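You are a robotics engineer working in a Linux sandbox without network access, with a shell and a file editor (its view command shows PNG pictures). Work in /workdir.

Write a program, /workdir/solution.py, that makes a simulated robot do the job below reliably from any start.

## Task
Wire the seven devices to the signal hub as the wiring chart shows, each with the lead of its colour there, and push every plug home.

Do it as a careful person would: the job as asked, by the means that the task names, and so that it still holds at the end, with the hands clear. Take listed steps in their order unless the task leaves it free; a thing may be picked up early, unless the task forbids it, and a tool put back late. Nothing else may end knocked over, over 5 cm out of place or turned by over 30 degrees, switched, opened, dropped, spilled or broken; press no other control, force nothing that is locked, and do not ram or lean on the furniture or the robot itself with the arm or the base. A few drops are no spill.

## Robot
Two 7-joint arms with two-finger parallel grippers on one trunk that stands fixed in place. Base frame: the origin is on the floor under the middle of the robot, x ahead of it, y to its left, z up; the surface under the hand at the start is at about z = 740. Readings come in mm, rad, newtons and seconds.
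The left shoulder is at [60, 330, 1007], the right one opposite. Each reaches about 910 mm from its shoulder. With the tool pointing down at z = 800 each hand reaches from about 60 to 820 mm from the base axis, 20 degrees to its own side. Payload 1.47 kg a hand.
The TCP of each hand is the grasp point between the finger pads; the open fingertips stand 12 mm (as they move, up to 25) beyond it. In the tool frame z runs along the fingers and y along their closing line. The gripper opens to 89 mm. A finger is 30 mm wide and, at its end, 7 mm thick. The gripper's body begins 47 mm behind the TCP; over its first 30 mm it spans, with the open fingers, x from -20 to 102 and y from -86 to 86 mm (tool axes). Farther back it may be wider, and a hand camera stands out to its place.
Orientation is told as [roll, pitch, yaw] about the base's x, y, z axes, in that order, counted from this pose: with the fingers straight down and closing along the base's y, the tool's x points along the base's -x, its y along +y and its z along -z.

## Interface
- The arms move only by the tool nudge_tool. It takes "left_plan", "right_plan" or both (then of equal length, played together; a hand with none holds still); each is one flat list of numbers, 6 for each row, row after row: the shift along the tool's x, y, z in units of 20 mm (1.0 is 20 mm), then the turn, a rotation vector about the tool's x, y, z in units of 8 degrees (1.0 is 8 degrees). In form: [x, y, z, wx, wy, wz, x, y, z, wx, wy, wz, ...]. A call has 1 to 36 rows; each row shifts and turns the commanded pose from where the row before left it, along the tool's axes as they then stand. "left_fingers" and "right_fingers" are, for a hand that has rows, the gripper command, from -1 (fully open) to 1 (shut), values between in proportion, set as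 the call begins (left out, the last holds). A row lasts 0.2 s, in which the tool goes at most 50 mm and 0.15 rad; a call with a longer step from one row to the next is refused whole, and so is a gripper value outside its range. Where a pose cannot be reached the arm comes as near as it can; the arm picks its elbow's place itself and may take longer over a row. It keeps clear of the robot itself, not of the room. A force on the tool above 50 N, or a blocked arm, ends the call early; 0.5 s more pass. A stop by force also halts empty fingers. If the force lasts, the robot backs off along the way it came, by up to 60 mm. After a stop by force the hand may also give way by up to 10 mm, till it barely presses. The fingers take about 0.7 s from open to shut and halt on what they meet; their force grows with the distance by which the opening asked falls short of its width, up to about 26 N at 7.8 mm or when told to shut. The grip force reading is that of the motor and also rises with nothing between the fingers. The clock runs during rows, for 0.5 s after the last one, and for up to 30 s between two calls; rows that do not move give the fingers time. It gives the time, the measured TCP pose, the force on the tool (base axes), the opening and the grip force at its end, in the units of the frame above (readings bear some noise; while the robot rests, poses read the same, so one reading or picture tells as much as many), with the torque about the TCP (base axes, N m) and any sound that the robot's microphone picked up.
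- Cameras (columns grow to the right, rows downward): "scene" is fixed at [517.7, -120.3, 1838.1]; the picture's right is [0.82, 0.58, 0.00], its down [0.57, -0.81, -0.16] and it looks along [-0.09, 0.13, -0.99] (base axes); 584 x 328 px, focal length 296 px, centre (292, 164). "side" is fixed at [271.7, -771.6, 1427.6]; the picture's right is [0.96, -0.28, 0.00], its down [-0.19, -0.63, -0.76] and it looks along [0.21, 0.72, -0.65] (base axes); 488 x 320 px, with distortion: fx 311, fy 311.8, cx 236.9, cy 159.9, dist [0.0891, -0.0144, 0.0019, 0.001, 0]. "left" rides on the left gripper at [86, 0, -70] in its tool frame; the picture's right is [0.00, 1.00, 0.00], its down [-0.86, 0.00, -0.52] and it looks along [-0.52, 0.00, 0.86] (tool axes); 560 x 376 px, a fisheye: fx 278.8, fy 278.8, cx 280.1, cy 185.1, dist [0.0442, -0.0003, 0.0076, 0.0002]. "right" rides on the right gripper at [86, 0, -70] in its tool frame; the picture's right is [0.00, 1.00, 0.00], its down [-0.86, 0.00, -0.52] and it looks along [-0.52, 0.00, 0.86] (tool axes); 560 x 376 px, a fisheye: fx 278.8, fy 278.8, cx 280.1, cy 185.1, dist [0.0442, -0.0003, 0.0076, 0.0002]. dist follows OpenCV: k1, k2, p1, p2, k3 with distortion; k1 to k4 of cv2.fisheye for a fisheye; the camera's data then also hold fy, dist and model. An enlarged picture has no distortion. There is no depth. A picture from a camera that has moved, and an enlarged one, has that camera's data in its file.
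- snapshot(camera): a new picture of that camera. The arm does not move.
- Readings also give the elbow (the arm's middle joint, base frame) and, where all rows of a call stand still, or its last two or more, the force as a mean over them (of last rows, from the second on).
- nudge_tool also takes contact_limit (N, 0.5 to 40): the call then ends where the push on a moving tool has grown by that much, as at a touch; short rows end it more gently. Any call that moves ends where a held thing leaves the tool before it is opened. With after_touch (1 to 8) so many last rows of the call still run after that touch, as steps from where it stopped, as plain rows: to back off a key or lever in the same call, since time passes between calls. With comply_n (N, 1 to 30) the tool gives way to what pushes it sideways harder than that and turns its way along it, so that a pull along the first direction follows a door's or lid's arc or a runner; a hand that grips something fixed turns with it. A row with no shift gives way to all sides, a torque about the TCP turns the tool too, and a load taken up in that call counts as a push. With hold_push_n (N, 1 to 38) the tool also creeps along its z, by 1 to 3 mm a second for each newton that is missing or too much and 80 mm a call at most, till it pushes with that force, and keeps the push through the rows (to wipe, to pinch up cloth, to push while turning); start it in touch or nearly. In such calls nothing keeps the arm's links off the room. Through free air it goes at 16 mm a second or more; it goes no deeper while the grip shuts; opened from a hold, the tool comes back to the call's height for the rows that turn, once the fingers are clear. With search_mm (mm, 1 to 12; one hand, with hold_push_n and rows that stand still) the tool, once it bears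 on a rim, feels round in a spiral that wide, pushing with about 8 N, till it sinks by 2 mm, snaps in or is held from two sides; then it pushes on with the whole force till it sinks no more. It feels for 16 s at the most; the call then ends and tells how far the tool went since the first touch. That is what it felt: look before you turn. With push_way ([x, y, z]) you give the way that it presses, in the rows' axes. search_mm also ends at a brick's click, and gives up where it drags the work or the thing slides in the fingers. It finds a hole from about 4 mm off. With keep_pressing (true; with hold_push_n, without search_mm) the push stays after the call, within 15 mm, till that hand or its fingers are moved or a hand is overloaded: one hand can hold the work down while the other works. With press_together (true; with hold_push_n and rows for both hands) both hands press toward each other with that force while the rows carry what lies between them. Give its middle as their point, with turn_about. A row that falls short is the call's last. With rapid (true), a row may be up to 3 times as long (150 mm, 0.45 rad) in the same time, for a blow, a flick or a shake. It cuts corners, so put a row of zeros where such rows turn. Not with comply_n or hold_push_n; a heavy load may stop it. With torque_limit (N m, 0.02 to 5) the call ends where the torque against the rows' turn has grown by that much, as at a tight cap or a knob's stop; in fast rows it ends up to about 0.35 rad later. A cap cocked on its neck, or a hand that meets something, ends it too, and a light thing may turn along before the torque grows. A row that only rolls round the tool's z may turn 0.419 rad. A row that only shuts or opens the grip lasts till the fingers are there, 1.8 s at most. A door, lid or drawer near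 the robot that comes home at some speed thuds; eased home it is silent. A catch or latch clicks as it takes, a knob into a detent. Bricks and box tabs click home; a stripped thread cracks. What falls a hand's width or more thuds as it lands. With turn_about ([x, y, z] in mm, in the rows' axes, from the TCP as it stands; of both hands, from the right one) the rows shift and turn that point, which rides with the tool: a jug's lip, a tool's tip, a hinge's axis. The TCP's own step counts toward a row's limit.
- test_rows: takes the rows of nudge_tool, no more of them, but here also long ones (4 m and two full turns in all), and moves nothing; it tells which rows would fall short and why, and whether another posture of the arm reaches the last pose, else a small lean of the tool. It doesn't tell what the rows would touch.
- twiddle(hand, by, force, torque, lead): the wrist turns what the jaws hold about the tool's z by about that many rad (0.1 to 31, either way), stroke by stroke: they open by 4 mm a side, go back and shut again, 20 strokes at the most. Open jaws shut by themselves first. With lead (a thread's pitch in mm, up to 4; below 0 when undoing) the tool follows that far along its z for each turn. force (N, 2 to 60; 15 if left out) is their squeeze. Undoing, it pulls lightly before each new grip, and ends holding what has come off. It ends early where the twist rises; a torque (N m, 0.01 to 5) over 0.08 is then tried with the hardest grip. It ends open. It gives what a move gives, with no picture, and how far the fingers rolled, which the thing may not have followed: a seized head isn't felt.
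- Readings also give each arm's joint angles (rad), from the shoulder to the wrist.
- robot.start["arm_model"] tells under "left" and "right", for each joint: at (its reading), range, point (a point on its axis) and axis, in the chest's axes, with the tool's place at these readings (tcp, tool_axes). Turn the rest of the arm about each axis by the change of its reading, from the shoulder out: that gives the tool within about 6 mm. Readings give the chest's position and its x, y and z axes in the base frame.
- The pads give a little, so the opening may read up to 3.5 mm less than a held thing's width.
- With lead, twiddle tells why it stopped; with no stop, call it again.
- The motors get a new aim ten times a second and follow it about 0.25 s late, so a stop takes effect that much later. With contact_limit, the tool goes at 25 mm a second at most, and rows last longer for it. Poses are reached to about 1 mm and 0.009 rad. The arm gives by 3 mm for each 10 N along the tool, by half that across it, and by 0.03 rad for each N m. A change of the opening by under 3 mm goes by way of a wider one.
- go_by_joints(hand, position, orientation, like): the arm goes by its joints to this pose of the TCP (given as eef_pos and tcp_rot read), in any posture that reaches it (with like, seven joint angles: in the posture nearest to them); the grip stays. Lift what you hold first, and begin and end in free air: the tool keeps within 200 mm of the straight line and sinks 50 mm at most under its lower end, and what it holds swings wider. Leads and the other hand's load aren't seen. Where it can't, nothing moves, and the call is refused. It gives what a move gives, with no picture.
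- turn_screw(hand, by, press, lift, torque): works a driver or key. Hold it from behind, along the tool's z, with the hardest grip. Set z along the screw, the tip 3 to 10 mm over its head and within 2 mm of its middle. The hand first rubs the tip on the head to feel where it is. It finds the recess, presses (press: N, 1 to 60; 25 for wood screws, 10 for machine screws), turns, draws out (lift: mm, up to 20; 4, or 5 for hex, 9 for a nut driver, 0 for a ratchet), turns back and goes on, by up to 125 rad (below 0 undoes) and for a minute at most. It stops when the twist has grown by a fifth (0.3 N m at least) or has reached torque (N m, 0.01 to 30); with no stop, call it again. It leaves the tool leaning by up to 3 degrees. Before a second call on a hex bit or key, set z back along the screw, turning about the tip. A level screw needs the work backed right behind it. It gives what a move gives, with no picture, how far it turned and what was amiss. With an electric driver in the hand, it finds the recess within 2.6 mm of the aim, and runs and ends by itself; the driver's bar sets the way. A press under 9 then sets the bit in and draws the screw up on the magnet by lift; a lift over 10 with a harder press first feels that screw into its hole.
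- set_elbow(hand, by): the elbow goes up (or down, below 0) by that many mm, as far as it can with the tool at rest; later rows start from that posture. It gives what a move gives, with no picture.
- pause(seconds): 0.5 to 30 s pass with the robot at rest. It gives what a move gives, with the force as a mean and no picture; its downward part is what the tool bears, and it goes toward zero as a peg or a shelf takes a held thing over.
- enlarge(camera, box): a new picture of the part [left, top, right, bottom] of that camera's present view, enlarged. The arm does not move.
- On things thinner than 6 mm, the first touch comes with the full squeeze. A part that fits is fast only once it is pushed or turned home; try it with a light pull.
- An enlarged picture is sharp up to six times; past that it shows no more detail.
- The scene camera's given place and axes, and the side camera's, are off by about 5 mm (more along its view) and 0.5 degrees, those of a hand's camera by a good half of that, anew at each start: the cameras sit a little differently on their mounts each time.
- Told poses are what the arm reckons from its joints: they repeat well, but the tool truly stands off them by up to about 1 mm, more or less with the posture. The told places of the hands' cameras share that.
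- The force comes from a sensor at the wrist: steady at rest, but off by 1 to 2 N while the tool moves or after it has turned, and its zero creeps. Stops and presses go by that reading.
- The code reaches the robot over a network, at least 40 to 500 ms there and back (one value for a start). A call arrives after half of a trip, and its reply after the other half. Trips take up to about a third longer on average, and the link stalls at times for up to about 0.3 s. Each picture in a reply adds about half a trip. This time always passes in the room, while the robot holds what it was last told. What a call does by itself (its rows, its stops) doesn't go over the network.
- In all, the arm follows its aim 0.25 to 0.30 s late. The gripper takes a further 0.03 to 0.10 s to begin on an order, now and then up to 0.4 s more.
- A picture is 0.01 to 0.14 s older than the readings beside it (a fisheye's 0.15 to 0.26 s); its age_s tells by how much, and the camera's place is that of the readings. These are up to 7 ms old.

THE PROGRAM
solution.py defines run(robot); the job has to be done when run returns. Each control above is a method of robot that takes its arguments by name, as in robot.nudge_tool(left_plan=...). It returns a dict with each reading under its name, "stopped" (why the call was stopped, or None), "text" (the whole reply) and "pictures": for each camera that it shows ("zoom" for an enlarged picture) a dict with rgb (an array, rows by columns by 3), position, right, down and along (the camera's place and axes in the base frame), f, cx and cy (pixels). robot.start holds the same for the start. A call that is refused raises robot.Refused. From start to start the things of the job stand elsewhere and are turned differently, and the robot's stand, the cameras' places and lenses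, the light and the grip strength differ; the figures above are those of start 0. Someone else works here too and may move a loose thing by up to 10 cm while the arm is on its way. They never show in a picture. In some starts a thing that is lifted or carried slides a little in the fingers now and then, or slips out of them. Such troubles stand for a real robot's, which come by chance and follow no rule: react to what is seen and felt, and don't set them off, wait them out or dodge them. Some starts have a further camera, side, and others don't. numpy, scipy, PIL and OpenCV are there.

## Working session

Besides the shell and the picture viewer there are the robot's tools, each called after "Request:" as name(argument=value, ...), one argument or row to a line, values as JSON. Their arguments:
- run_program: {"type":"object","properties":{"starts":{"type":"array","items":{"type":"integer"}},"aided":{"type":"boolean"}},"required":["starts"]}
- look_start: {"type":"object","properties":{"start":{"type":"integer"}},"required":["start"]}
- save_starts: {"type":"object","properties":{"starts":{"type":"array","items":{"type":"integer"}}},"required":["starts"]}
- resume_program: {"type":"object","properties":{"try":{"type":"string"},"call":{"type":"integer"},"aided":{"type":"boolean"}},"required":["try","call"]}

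Start 0 reads:
t: 0.0
left_eef_pos: [417.2, 200.4, 1087.0]
left_tcp_rot: [0.0, 0.0, 0.002]
left_ft_force: [0.0, 0.0, 0.0]
left_moment: [0.0, 0.0, 0.0]
left_opening: 88.9
left_grasp_force: 0.0
left_joint angles: [0.658, -0.344, -0.253, 2.03, -0.086, 1.445, -2.71]
left_elbow: [27.9, 372.1, 1299.9]
right_eef_pos: [415.2, -203.4, 1060.9]
right_tcp_rot: [-0.001, -0.002, 0.002]
right_ft_force: [0.0, 0.0, 0.0]
right_moment: [0.0, 0.0, 0.0]
right_opening: 88.9
right_grasp_force: 0.0
right_joint angles: [1.4, -0.564, -0.81, 2.1, -0.401, 1.461, -2.423]
right_elbow: [76.0, -459.9, 1274.0]
chest position: [-0.0, -0.0, 1007.2]
chest axes: [[1.0, 0.0004, 0.0], [-0.0004, 1.0, 0.0], [0.0, 0.0, 1.0]]
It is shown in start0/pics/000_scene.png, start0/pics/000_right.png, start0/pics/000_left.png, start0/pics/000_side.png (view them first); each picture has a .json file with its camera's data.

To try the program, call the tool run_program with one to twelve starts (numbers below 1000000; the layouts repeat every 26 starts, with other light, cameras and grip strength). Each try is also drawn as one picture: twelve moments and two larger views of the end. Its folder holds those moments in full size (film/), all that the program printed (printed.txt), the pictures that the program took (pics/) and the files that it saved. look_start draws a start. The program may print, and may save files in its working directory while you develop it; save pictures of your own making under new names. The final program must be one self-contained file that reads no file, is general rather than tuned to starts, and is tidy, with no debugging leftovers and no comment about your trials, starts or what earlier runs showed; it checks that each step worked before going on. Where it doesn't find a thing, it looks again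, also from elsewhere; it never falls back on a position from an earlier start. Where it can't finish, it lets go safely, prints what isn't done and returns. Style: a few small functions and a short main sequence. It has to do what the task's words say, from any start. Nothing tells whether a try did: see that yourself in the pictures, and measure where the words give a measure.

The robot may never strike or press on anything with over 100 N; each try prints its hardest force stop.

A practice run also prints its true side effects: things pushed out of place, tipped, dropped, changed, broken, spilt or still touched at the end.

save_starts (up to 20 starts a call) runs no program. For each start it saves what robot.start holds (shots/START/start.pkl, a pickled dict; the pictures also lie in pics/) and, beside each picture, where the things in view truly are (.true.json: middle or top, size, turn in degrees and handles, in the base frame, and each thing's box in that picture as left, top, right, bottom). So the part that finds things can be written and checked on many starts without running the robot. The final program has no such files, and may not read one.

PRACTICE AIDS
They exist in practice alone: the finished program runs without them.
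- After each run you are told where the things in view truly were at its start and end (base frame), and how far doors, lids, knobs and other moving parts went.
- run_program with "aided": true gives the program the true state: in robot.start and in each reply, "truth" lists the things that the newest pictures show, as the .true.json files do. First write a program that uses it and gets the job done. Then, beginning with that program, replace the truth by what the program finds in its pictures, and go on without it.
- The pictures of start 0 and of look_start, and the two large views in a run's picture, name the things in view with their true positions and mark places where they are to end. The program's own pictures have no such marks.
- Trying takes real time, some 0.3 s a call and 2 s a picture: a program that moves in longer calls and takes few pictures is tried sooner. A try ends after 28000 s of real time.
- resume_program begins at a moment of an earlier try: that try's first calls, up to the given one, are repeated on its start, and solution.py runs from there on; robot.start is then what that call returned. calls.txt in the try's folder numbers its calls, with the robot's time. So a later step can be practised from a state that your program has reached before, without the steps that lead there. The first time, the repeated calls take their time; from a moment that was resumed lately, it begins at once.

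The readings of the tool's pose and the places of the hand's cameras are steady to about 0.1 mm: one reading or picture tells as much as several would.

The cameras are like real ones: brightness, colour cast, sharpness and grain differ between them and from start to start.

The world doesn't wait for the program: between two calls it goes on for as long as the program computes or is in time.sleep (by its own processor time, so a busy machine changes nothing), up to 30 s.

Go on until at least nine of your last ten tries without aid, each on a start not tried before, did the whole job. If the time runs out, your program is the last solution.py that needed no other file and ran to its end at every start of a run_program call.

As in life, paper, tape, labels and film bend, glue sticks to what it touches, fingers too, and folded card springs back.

```bash
cd /workdir; ls -laR . | head -50; for f in start0/pics/*.json; do echo $f; cat $f; echo; done; nproc; python3 -V; pip list 2>/dev/null
```

```text
.:
total 16
drwxr-xr-x  4 agent agent 4096 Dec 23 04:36 .
drwxr-xr-x 22 root  root  4096 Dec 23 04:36 ..
drwxr-xr-x  2 agent agent 4096 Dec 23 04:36 pics
drwxr-xr-x  3 agent agent 4096 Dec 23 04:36 start0

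./pics:
total 8
drwxr-xr-x 2 agent agent 4096 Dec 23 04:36 .
drwxr-xr-x 4 agent agent 4096 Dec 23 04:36 ..

./start0:
total 12
drwxr-xr-x 3 agent agent 4096 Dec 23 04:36 .
drwxr-xr-x 4 agent agent 4096 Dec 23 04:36 ..
drwxr-xr-x 2 agent agent 4096 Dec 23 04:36 pics

./start0/pics:
total 1096
drwxr-xr-x 2 agent agent   4096 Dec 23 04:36 .
drwxr-xr-x 3 agent agent   4096 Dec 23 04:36 ..
-rw-r--r-- 1 agent agent    265 Jan  1  1970 000_left.json
-rw-r--r-- 1 agent agent 295626 Jan  1  1970 000_left.png
-rw-r--r-- 1 agent agent    270 Jan  1  1970 000_right.json
-rw-r--r-- 1 agent agent 256321 Jan  1  1970 000_right.png
-rw-r--r-- 1 agent agent    195 Jan  1  1970 000_scene.json
-rw-r--r-- 1 agent agent 323498 Jan  1  1970 000_scene.png
-rw-r--r-- 1 agent agent    273 Jan  1  1970 000_side.json
-rw-r--r-- 1 agent agent 213642 Jan  1  1970 000_side.png
start0/pics/000_left.json
{"position": [330.9, 201.0, 1157.2], "right": [-0.0013, 1.0, 0.0003], "down": [0.856, 0.0009, 0.517], "along": [0.517, 0.0009, -0.856], "f": 278.8, "cx": 280.1, "cy": 185.1, "fy": 278.8, "dist": [0.0442, -0.0003, 0.0076, 0.0002], "model": "fisheye", "age_s": 0.208}
start0/pics/000_right.json
{"position": [329.8, -203.3, 1130.7], "right": [-0.0027, 1.0, -0.0005], "down": [0.8553, 0.0025, 0.5181], "along": [0.5181, 0.001, -0.8554], "f": 278.8, "cx": 280.1, "cy": 185.1, "fy": 278.8, "dist": [0.0442, -0.0003, 0.0076, 0.0002], "model": "fisheye", "age_s": 0.208}
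start0/pics/000_scene.json
{"position": [517.7, -120.3, 1838.1], "right": [0.8152, 0.5792, 0.0], "down": [0.5721, -0.8052, -0.1563], "along": [-0.0905, 0.1274, -0.9877], "f": 295.6, "cx": 292.0, "cy": 164.0, "age_s": 0.02}
start0/pics/000_side.json
{"position": [271.7, -771.6, 1427.6], "right": [0.9587, -0.2845, 0.0], "down": [-0.1863, -0.6277, -0.7558], "along": [0.215, 0.7246, -0.6548], "f": 311.0, "cx": 236.9, "cy": 159.9, "fy": 311.8, "dist": [0.0891, -0.0144, 0.0019, 0.001, 0], "model": "radial", "age_s": 0.038}
2
Python 3.13.15
```

View /workdir/start0/pics/000_scene.png

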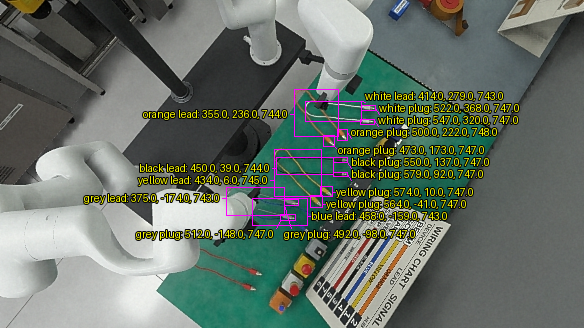

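View /workdir/start0/pics/000_right.png

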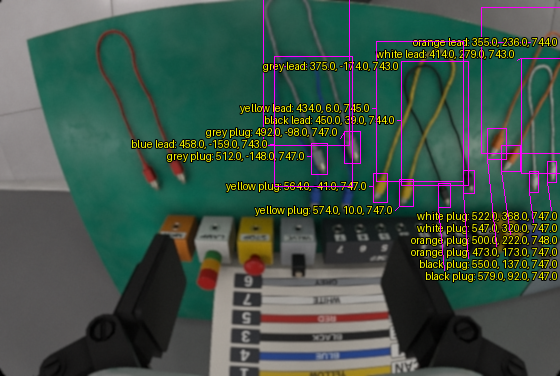

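View /workdir/start0/pics/000_left.png

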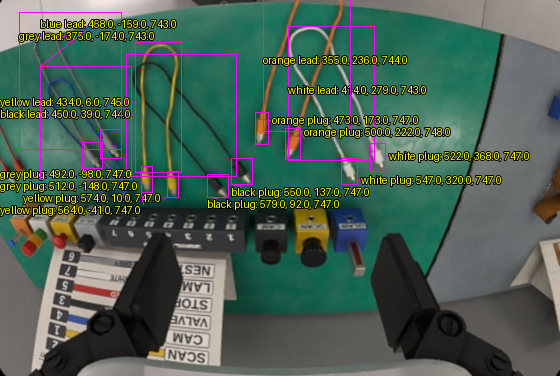

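View /workdir/start0/pics/000_side.png

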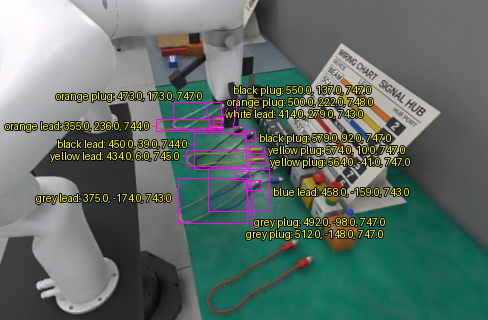

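Request:
save_starts(
  starts=[0,1,2,3,4,5,6,7,8,9,10,11,12],
)

```text
shots/0: start.pkl, pics/000_scene.true.json, pics/000_right.true.json, pics/000_left.true.json, pics/000_side.true.json
shots/1: start.pkl, pics/000_scene.true.json, pics/000_right.true.json, pics/000_left.true.json, pics/000_side.true.json
shots/2: start.pkl, pics/000_scene.true.json, pics/000_right.true.json, pics/000_left.true.json, pics/000_side.true.json
shots/3: start.pkl, pics/000_scene.true.json, pics/000_right.true.json, pics/000_left.true.json, pics/000_side.true.json
shots/4: start.pkl, pics/000_scene.true.json, pics/000_right.true.json, pics/000_left.true.json, pics/000_side.true.json
shots/5: start.pkl, pics/000_scene.true.json, pics/000_right.true.json, pics/000_left.true.json, pics/000_side.true.json
shots/6: start.pkl, pics/000_scene.true.json, pics/000_right.true.json, pics/000_left.true.json, pics/000_side.true.json
shots/7: start.pkl, pics/000_scene.true.json, pics/000_right.true.json, pics/000_left.true.json, pics/000_side.true.json
shots/8: start.pkl, pics/000_scene.true.json, pics/000_right.true.json, pics/000_left.true.json, pics/000_side.true.json
shots/9: start.pkl, pics/000_scene.true.json, pics/000_right.true.json, pics/000_left.true.json, pics/000_side.true.json
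shots/10: start.pkl, pics/000_scene.true.json, pics/000_right.true.json, pics/000_left.true.json, pics/000_side.true.json
shots/11: start.pkl, pics/000_scene.true.json, pics/000_right.true.json, pics/000_left.true.json, pics/000_side.true.json
shots/12: start.pkl, pics/000_scene.true.json, pics/000_right.true.json, pics/000_left.true.json, pics/000_side.true.json
```

```bash
cd /workdir; ls -R shots | head -40; python3 -c "
import numpy, scipy, PIL, cv2
print(numpy.__version__, scipy.__version__, PIL.__version__, cv2.__version__)"; free -g; fc-list | head; python3 -c "import matplotlib" ; python3 -c "import sklearn"; python3 -c "import torch"; which gcc g++
```

```text
shots:
0
1
10
11
12
2
3
4
5
6
7
8
9

shots/0:
pics
start.pkl

shots/0/pics:
000_left.json
000_left.png
000_left.true.json
000_right.json
000_right.png
000_right.true.json
000_scene.json
000_scene.png
000_scene.true.json
000_side.json
000_side.png
000_side.true.json

shots/1:
pics
start.pkl

shots/1/pics:
000_left.json
000_left.png
2.3.5 1.16.1 12.3.0 4.12.0
               total        used        free      shared  buff/cache   available
Mem:               3           0           3           0           0           3
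Swap:              0           0           0bash: fc-list: command not found
Traceback (most recent call last):
  File "<string>", line 1, in <module>
    import matplotlib
ModuleNotFoundError: No module named 'matplotlib'
Traceback (most recent call last):
  File "<string>", line 1, in <module>
    import sklearn
ModuleNotFoundError: No module named 'sklearn'
Traceback (most recent call last):
  File "<string>", line 1, in <module>
    import torch
ModuleNotFoundError: No module named 'torch'
which: no gcc in (/usr/local/sbin:/usr/local/bin:/usr/sbin:/usr/bin:/sbin:/bin)
which: no g++ in (/usr/local/sbin:/usr/local/bin:/usr/sbin:/usr/bin:/sbin:/bin)
```

```bash
cd /workdir; cat shots/0/pics/000_scene.true.json; echo; cat shots/0/pics/000_right.true.json; echo; python3 -c "
import pickle
d=pickle.load(open('shots/0/start.pkl','rb'))
for k,v in d.items():
    if k=='pictures':
        for c,p in v.items(): print(c,{a:(b.shape if hasattr(b,'shape') else b) for a,b in p.items()})
    else: print(repr(k),repr(v))
"
mkdir -p view
python3 -c "
import cv2,numpy as np
ims=[cv2.resize(cv2.imread(f'shots/0/pics/000_{c}.png'),None,fx=2.5,fy=2.5,interpolation=cv2.INTER_CUBIC) for c in ['scene','right','left','side']]
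for c,i in zip(['scene','right','left','side'],ims): cv2.imwrite(f'view/s0_{c}.png',i)
"
```

```text
{"time_s": 0.0, "things": [{"name": "white lead", "centre": [414.0, 279.0, 743.0], "corners": [[322.0, 253.0, 742.0], [339.0, 217.0, 742.0], [526.0, 309.0, 747.0], [501.0, 356.0, 747.0]], "top_z": 748.0, "box": [305, 101, 361, 121]}, {"name": "white plug", "centre": [522.0, 368.0, 747.0], "size": [15.0, 15.0, 52.0], "yaw": -61.0, "tilt": 90, "foot_top_z": [740.0, 755.0], "box": [361, 105, 375, 110]}, {"name": "white plug", "centre": [547.0, 320.0, 747.0], "size": [15.0, 15.0, 52.0], "yaw": -62.0, "tilt": 90, "foot_top_z": [740.0, 755.0], "box": [360, 119, 374, 124]}, {"name": "orange lead", "centre": [355.0, 236.0, 744.0], "corners": [[263.0, 246.0, 741.0], [450.0, 177.0, 748.0], [477.0, 229.0, 748.0], [276.0, 284.0, 741.0]], "top_z": 748.0, "box": [294, 89, 338, 136]}, {"name": "orange plug", "centre": [500.0, 222.0, 748.0], "size": [15.0, 15.0, 52.0], "yaw": -107.0, "tilt": 89, "foot_top_z": [740.0, 755.0], "box": [337, 129, 347, 140]}, {"name": "orange plug", "centre": [473.0, 173.0, 747.0], "size": [15.0, 15.0, 52.0], "yaw": -100.0, "tilt": 90, "foot_top_z": [740.0, 755.0], "box": [323, 135, 334, 146]}, {"name": "black lead", "centre": [450.0, 39.0, 744.0], "corners": [[361.0, 6.0, 746.0], [380.0, -28.0, 745.0], [559.0, 79.0, 748.0], [529.0, 125.0, 747.0]], "top_z": 748.0, "box": [276, 157, 333, 174]}, {"name": "black plug", "centre": [550.0, 137.0, 747.0], "size": [15.0, 15.0, 52.0], "yaw": -59.0, "tilt": 90, "foot_top_z": [740.0, 755.0], "box": [333, 157, 347, 162]}, {"name": "black plug", "centre": [579.0, 92.0, 747.0], "size": [15.0, 15.0, 52.0], "yaw": -56.0, "tilt": 90, "foot_top_z": [740.0, 755.0], "box": [333, 172, 347, 176]}, {"name": "yellow lead", "centre":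 [434.0, 6.0, 745.0], "corners": [[341.0, 7.0, 742.0], [540.0, -37.0, 748.0], [550.0, 11.0, 747.0], [350.0, 45.0, 744.0]], "top_z": 748.0, "box": [274, 149, 321, 196]}, {"name": "yellow plug", "centre": [574.0, 10.0, 747.0], "size": [15.0, 15.0, 52.0], "yaw": -93.0, "tilt": 90, "foot_top_z": [740.0, 755.0], "box": [320, 186, 332, 196]}, {"name": "yellow plug", "centre": [564.0, -41.0, 747.0], "size": [15.0, 15.0, 52.0], "yaw": -98.0, "tilt": 90, "foot_top_z": [740.0, 755.0], "box": [310, 195, 322, 207]}, {"name": "grey lead", "centre": [375.0, -174.0, 743.0], "corners": [[280.0, -187.0, 742.0], [293.0, -224.0, 742.0], [490.0, -157.0, 747.0], [470.0, -107.0, 747.0]], "top_z": 748.0, "box": [226, 187, 284, 215]}, {"name": "grey plug", "centre": [492.0, -98.0, 747.0], "size": [15.0, 15.0, 52.0], "yaw": -68.0, "tilt": 90, "foot_top_z": [740.0, 755.0], "box": [284, 199, 298, 205]}, {"name": "grey plug", "centre": [512.0, -148.0, 747.0], "size": [15.0, 15.0, 52.0], "yaw": -68.0, "tilt": 90, "foot_top_z": [740.0, 755.0], "box": [280, 214, 295, 220]}, {"name": "blue lead", "centre": [458.0, -159.0, 743.0], "corners": [[366.0, -176.0, 744.0], [378.0, -212.0, 746.0], [561.0, -148.0, 747.0], [563.0, -94.0, 747.0]], "top_z": 748.0, "box": [252, 198, 307, 225]}]}
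{"time_s": 0.0, "things": [{"name": "white lead", "centre": [414.0, 279.0, 743.0], "corners": [[322.0, 253.0, 742.0], [339.0, 217.0, 742.0], [526.0, 309.0, 747.0], [501.0, 356.0, 747.0]], "top_z": 748.0, "box": [521, 58, 562, 173]}, {"name": "white plug", "centre": [522.0, 368.0, 747.0], "size": [15.0, 15.0, 52.0], "yaw": -61.0, "tilt": 90, "foot_top_z": [740.0, 755.0], "box": [547, 161, 556, 182]}, {"name": "white plug", "centre": [547.0, 320.0, 747.0], "size": [15.0, 15.0, 52.0], "yaw": -62.0, "tilt": 90, "foot_top_z": [740.0, 755.0], "box": [529, 171, 538, 192]}, {"name": "orange lead", "centre": [355.0, 236.0, 744.0], "corners": [[263.0, 246.0, 741.0], [450.0, 177.0, 748.0], [477.0, 229.0, 748.0], [276.0, 284.0, 741.0]], "top_z": 748.0, "box": [481, 7, 580, 153]}, {"name": "orange plug", "centre": [500.0, 222.0, 748.0], "size": [15.0, 15.0, 52.0], "yaw": -107.0, "tilt": 89, "foot_top_z": [740.0, 755.0], "box": [501, 145, 520, 171]}, {"name": "orange plug", "centre": [473.0, 173.0, 747.0], "size": [15.0, 15.0, 52.0], "yaw": -100.0, "tilt": 90, "foot_top_z": [740.0, 755.0], "box": [487, 128, 506, 159]}, {"name": "black lead", "centre": [450.0, 39.0, 744.0], "corners": [[361.0, 6.0, 746.0], [380.0, -28.0, 745.0], [559.0, 79.0, 748.0], [529.0, 125.0, 747.0]], "top_z": 748.0, "box": [401, 61, 468, 185]}, {"name": "black plug", "centre": [550.0, 137.0, 747.0], "size": [15.0, 15.0, 52.0], "yaw": -59.0, "tilt": 90, "foot_top_z": [740.0, 755.0], "box": [463, 170, 474, 193]}, {"name": "black plug", "centre": [579.0, 92.0, 747.0], "size": [15.0, 15.0, 52.0], "yaw": -56.0, "tilt": 90, "foot_top_z": [740.0, 755.0], "box": [438, 183, 450, 207]}, {"name": "yellow lead", "centre": [434.0, 6.0, 745.0], "corners": [[341.0, 7.0, 742.0], [540.0, -37.0, 748.0], [550.0, 11.0, 747.0], [350.0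, 45.0, 744.0]], "top_z": 748.0, "box": [376, 41, 463, 181]}, {"name": "yellow plug", "centre": [574.0, 10.0, 747.0], "size": [15.0, 15.0, 52.0], "yaw": -93.0, "tilt": 90, "foot_top_z": [740.0, 755.0], "box": [399, 179, 413, 206]}, {"name": "yellow plug", "centre": [564.0, -41.0, 747.0], "size": [15.0, 15.0, 52.0], "yaw": -98.0, "tilt": 90, "foot_top_z": [740.0, 755.0], "box": [373, 173, 387, 202]}, {"name": "grey lead", "centre": [375.0, -174.0, 743.0], "corners": [[280.0, -187.0, 742.0], [293.0, -224.0, 742.0], [490.0, -157.0, 747.0], [470.0, -107.0, 747.0]], "top_z": 748.0, "box": [263, -8, 349, 145]}, {"name": "grey plug", "centre": [492.0, -98.0, 747.0], "size": [15.0, 15.0, 52.0], "yaw": -68.0, "tilt": 90, "foot_top_z": [740.0, 755.0], "box": [344, 131, 360, 163]}, {"name": "grey plug", "centre": [512.0, -148.0, 747.0], "size": [15.0, 15.0, 52.0], "yaw": -68.0, "tilt": 90, "foot_top_z": [740.0, 755.0], "box": [311, 143, 327, 174]}, {"name": "blue lead", "centre": [458.0, -159.0, 743.0], "corners": [[366.0, -176.0, 744.0], [378.0, -212.0, 746.0], [561.0, -148.0, 747.0], [563.0, -94.0, 747.0]], "top_z": 748.0, "box": [274, 56, 352, 186]}]}
'stopped' None
'text' 't: 0.0\nleft_eef_pos: [417.2, 200.4, 1087.0]\nleft_tcp_rot: [0.0, 0.0, 0.002]\nleft_ft_force: [0.0, 0.0, 0.0]\nleft_moment: [0.0, 0.0, 0.0]\nleft_opening: 88.9\nleft_grasp_force: 0.0\nleft_joint angles: [0.658, -0.344, -0.253, 2.03, -0.086, 1.445, -2.71]\nleft_elbow: [27.9, 372.1, 1299.9]\nright_eef_pos: [415.2, -203.4, 1060.9]\nright_tcp_rot: [-0.001, -0.002, 0.002]\nright_ft_force: [0.0, 0.0, 0.0]\nright_moment: [0.0, 0.0, 0.0]\nright_opening: 88.9\nright_grasp_force: 0.0\nright_joint angles: [1.4, -0.564, -0.81, 2.1, -0.401, 1.461, -2.423]\nright_elbow: [76.0, -459.9, 1274.0]\nchest position: [-0.0, -0.0,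 1007.2]\nchest axes: [[1.0, 0.0004, 0.0], [-0.0004, 1.0, 0.0], [0.0, 0.0, 1.0]]'
't' 0.0
'left_eef_pos' [417.2, 200.4, 1087.0]
'left_tcp_rot' [0.0, 0.0, 0.002]
'left_ft_force' [0.0, 0.0, 0.0]
'left_moment' [0.0, 0.0, 0.0]
'left_opening' 88.9
'left_grasp_force' 0.0
'left_joint angles' [0.658, -0.344, -0.253, 2.03, -0.086, 1.445, -2.71]
'left_elbow' [27.9, 372.1, 1299.9]
'right_eef_pos' [415.2, -203.4, 1060.9]
'right_tcp_rot' [-0.001, -0.002, 0.002]
'right_ft_force' [0.0, 0.0, 0.0]
'right_moment' [0.0, 0.0, 0.0]
'right_opening' 88.9
'right_grasp_force' 0.0
'right_joint angles' [1.4, -0.564, -0.81, 2.1, -0.401, 1.461, -2.423]
'right_elbow' [76.0, -459.9, 1274.0]
'chest position' [-0.0, -0.0, 1007.2]
'chest axes' [[1.0, 0.0004, 0.0], [-0.0004, 1.0, 0.0], [0.0, 0.0, 1.0]]
scene {'position': (3,), 'right': (3,), 'down': (3,), 'along': (3,), 'f': 295.6, 'cx': 292.0, 'cy': 164.0, 'age_s': 0.02, 'rgb': (328, 584, 3)}
right {'position': (3,), 'right': (3,), 'down': (3,), 'along': (3,), 'f': 278.8, 'cx': 280.1, 'cy': 185.1, 'fy': 278.8, 'dist': (4,), 'model': 'fisheye', 'age_s': 0.208, 'rgb': (376, 560, 3)}
left {'position': (3,), 'right': (3,), 'down': (3,), 'along': (3,), 'f': 278.8, 'cx': 280.1, 'cy': 185.1, 'fy': 278.8, 'dist': (4,), 'model': 'fisheye', 'age_s': 0.208, 'rgb': (376, 560, 3)}
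side {'position': (3,), 'right': (3,), 'down': (3,), 'along': (3,), 'f': 311.0, 'cx': 236.9, 'cy': 159.9, 'fy': 311.8, 'dist': (5,), 'model': 'radial', 'age_s': 0.038, 'rgb': (320, 488, 3)}
'arm_model' {'left': {'at': [0.65834, -0.34383, -0.25342, 2.03052, -0.08517, 1.44478, -2.71085], 'range': [[-3.05433, 3.05433], [-2.02458, 2.05949], [-3.05433, 3.05433], [-0.05236, 3.15905], [-3.05433, 3.05433], [-1.65806, 3.10669], [-3.05433, 3.05433]], 'point': [[60.0, 330.0, 0.0], [60.0, 330.0, 0.0], [-18.1, 390.4, 275.8], [27.8, 371.6, 293.0], [348.2, 231.9, 326.7], [348.2, 231.9, 326.7], [417.3, 200.2, 229.8]], 'axis': [[0.0, 0.0, -1.0], [0.6118, 0.791, 0.0], [0.2667, -0.2063, -0.9414], [0.4056, 0.9101, -0.0845], [-0.9018, 0.4135, 0.1252], [0.4168, 0.909, -0.0001], [-0.0004, 0.0003, 1.0]], 'slides': [False, False, False, False, False, False, False], 'tcp': [417.4, 200.1, 80.0], 'tool_axes': [[-1.0, -0.0008, -0.0004], [-0.0008, 1.0, -0.0003], [0.0004, -0.0003, -1.0]]}, 'right': {'at': [1.39993, -0.56304, -0.80913, 2.09998, -0.40143, 1.46119, -2.42304], 'range': [[-3.05433, 3.05433], [-2.02458, 2.05949], [-3.05433, 3.05433], [-0.05236, 3.15905], [-3.05433, 3.05433], [-1.65806, 3.10669], [-3.05433, 3.05433]], 'point': [[60.0, -330.0, 0.0], [60.0, -330.0, 0.0], [33.4, -484.1, 247.8], [76.1, -460.4, 267.1], [357.6, -253.3, 300.8], [357.6, -253.3, 300.8], [414.9, -203.3, 203.8]], 'axis': [[0.0, 0.0, 1.0], [-0.9854, 0.1701, 0.0], [-0.0908, -0.526, 0.8456], [-0.5761, 0.7204, 0.3863], [0.7471, 0.6558, -0.1089], [-0.6599, 0.7514, -0.0022], [0.0018, -0.0014, -1.0]], 'slides': [False, False, False, False, False, False, False], 'tcp': [415.2, -203.5, 54.0], 'tool_axes': [[-1.0, -0.0021, -0.0018], [-0.0021, 1.0, -0.0014], [0.0018, -0.0014, -1.0]]}}
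```

View /workdir/view/s0_scene.png

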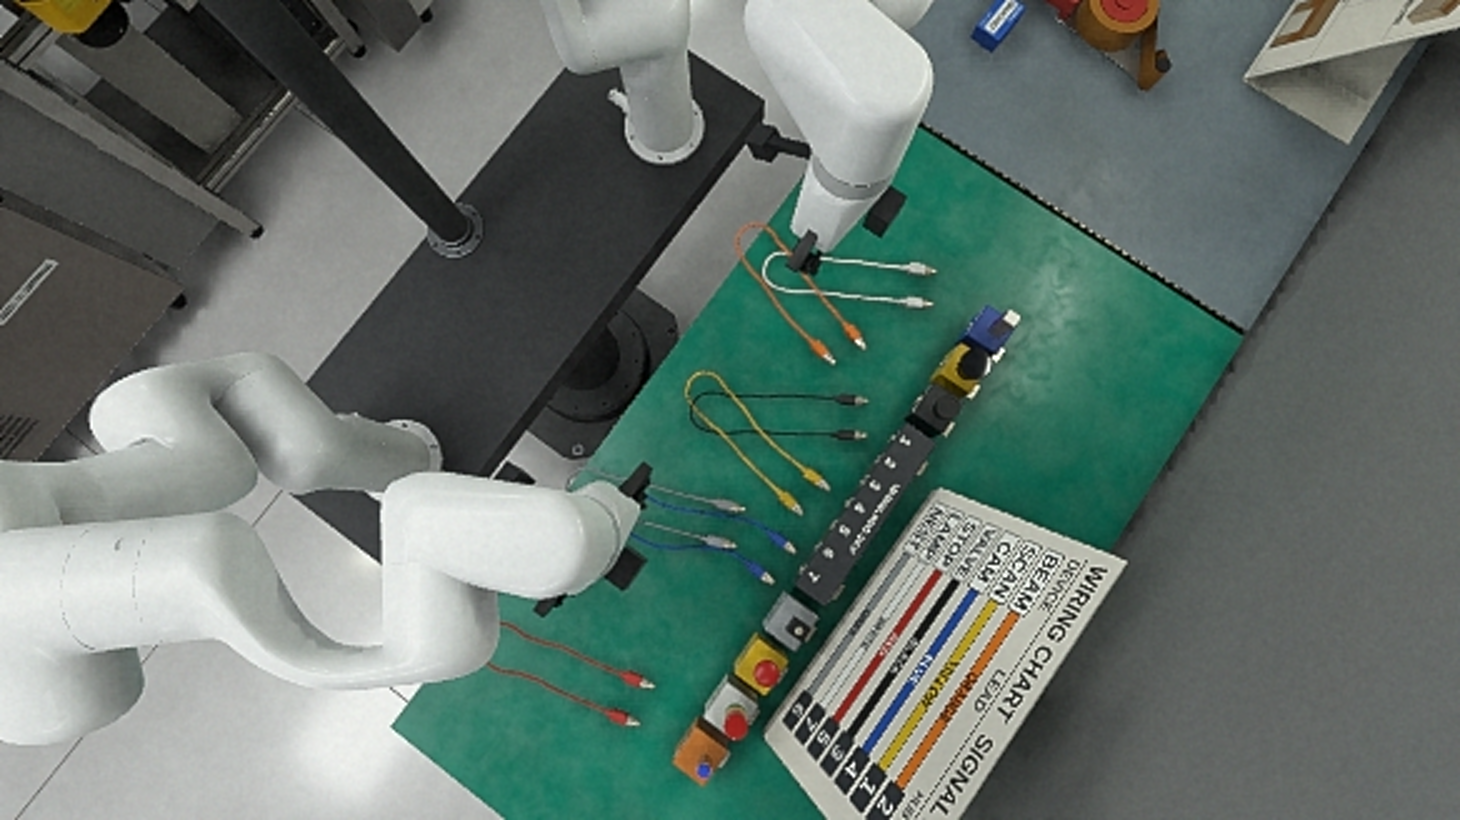

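View /workdir/view/s0_right.png

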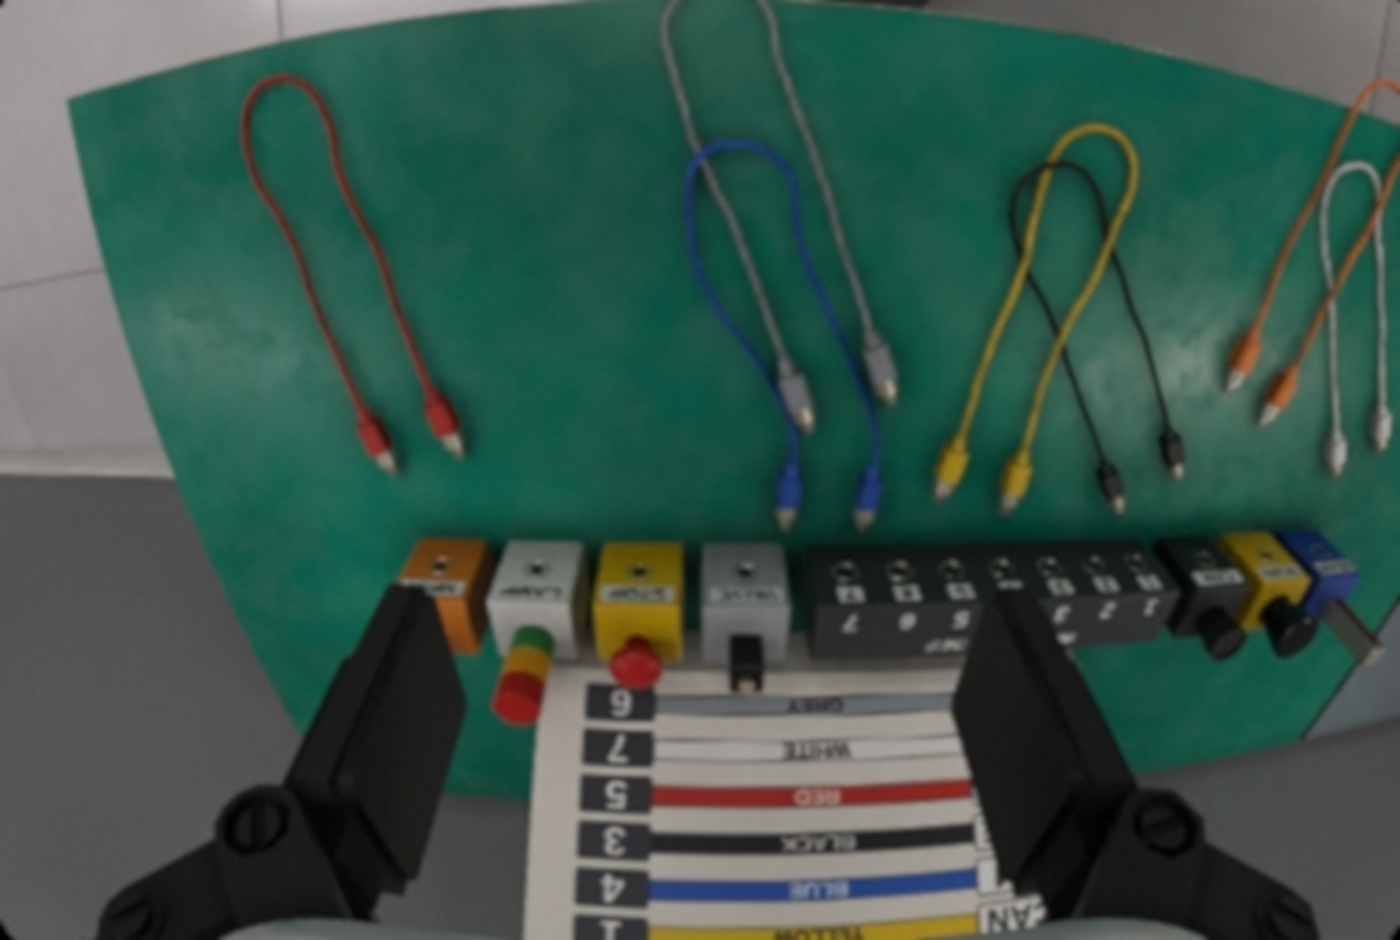

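Request:
save_starts(
  starts=[13,14,15,16,17,18,19,20,21,22,23,24,25],
)

```text
shots/13: start.pkl, pics/000_scene.true.json, pics/000_right.true.json, pics/000_left.true.json, pics/000_side.true.json
shots/14: start.pkl, pics/000_scene.true.json, pics/000_right.true.json, pics/000_left.true.json, pics/000_side.true.json
shots/15: start.pkl, pics/000_scene.true.json, pics/000_right.true.json, pics/000_left.true.json, pics/000_side.true.json
shots/16: start.pkl, pics/000_scene.true.json, pics/000_right.true.json, pics/000_left.true.json, pics/000_side.true.json
shots/17: start.pkl, pics/000_scene.true.json, pics/000_right.true.json, pics/000_left.true.json, pics/000_side.true.json
shots/18: start.pkl, pics/000_scene.true.json, pics/000_right.true.json, pics/000_left.true.json, pics/000_side.true.json
shots/19: start.pkl, pics/000_scene.true.json, pics/000_right.true.json, pics/000_left.true.json, pics/000_side.true.json
shots/20: start.pkl, pics/000_scene.true.json, pics/000_right.true.json, pics/000_left.true.json, pics/000_side.true.json
shots/21: start.pkl, pics/000_scene.true.json, pics/000_right.true.json, pics/000_left.true.json, pics/000_side.true.json
shots/22: start.pkl, pics/000_scene.true.json, pics/000_right.true.json, pics/000_left.true.json, pics/000_side.true.json
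shots/23: start.pkl, pics/000_scene.true.json, pics/000_right.true.json, pics/000_left.true.json, pics/000_side.true.json
shots/24: start.pkl, pics/000_scene.true.json, pics/000_right.true.json, pics/000_left.true.json, pics/000_side.true.json
shots/25: start.pkl, pics/000_scene.true.json, pics/000_right.true.json, pics/000_left.true.json, pics/000_side.true.json
```

```bash
cd /workdir; python3 -c "
import cv2,numpy as np,os
for k in range(0,26,6):
    ims=[]
    for s in range(k,min(k+6,26)):
        i=cv2.imread(f'shots/{s}/pics/000_scene.png')
        print(s,i.shape,sorted(x for x in os.listdir(f'shots/{s}/pics') if x.endswith('png')))
        i=cv2.resize(i,(876,492),interpolation=cv2.INTER_CUBIC); cv2.putText(i,str(s),(5,30),0,1,(0,0,255),2); ims.append(i)
    while len(ims)<6: ims.append(ims[0]*0)
    cv2.imwrite(f'view/sc{k}.png',np.vstack([np.hstack(ims[j:j+2]) for j in (0,2,4)]))
"
```

```text
0 (328, 584, 3) ['000_left.png', '000_right.png', '000_scene.png', '000_side.png']
1 (328, 584, 3) ['000_left.png', '000_right.png', '000_scene.png', '000_side.png']
2 (328, 584, 3) ['000_left.png', '000_right.png', '000_scene.png', '000_side.png']
3 (328, 584, 3) ['000_left.png', '000_right.png', '000_scene.png', '000_side.png']
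4 (328, 584, 3) ['000_left.png', '000_right.png', '000_scene.png', '000_side.png']
5 (328, 584, 3) ['000_left.png', '000_right.png', '000_scene.png', '000_side.png']
6 (328, 584, 3) ['000_left.png', '000_right.png', '000_scene.png', '000_side.png']
7 (328, 584, 3) ['000_left.png', '000_right.png', '000_scene.png', '000_side.png']
8 (328, 584, 3) ['000_left.png', '000_right.png', '000_scene.png', '000_side.png']
9 (328, 584, 3) ['000_left.png', '000_right.png', '000_scene.png', '000_side.png']
10 (328, 584, 3) ['000_left.png', '000_right.png', '000_scene.png', '000_side.png']
11 (328, 584, 3) ['000_left.png', '000_right.png', '000_scene.png', '000_side.png']
12 (328, 584, 3) ['000_left.png', '000_right.png', '000_scene.png', '000_side.png']
13 (328, 584, 3) ['000_left.png', '000_right.png', '000_scene.png', '000_side.png']
14 (328, 584, 3) ['000_left.png', '000_right.png', '000_scene.png', '000_side.png']
15 (328, 584, 3) ['000_left.png', '000_right.png', '000_scene.png', '000_side.png']
16 (328, 584, 3) ['000_left.png', '000_right.png', '000_scene.png', '000_side.png']
17 (328, 584, 3) ['000_left.png', '000_right.png', '000_scene.png', '000_side.png']
18 (328, 584, 3) ['000_left.png', '000_right.png', '000_scene.png', '000_side.png']
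19 (328, 584, 3) ['000_left.png', '000_right.png', '000_scene.png', '000_side.png']
20 (328, 584, 3) ['000_left.png', '000_right.png', '000_scene.png', '000_side.png']
21 (328, 584, 3) ['000_left.png', '000_right.png', '000_scene.png', '000_side.png']
22 (328, 584, 3) ['000_left.png', '000_right.png', '000_scene.png', '000_side.png']
23 (328, 584, 3) ['000_left.png', '000_right.png', '000_scene.png', '000_side.png']
24 (328, 584, 3) ['000_left.png', '000_right.png', '000_scene.png', '000_side.png']
25 (328, 584, 3) ['000_left.png', '000_right.png', '000_scene.png', '000_side.png']
```

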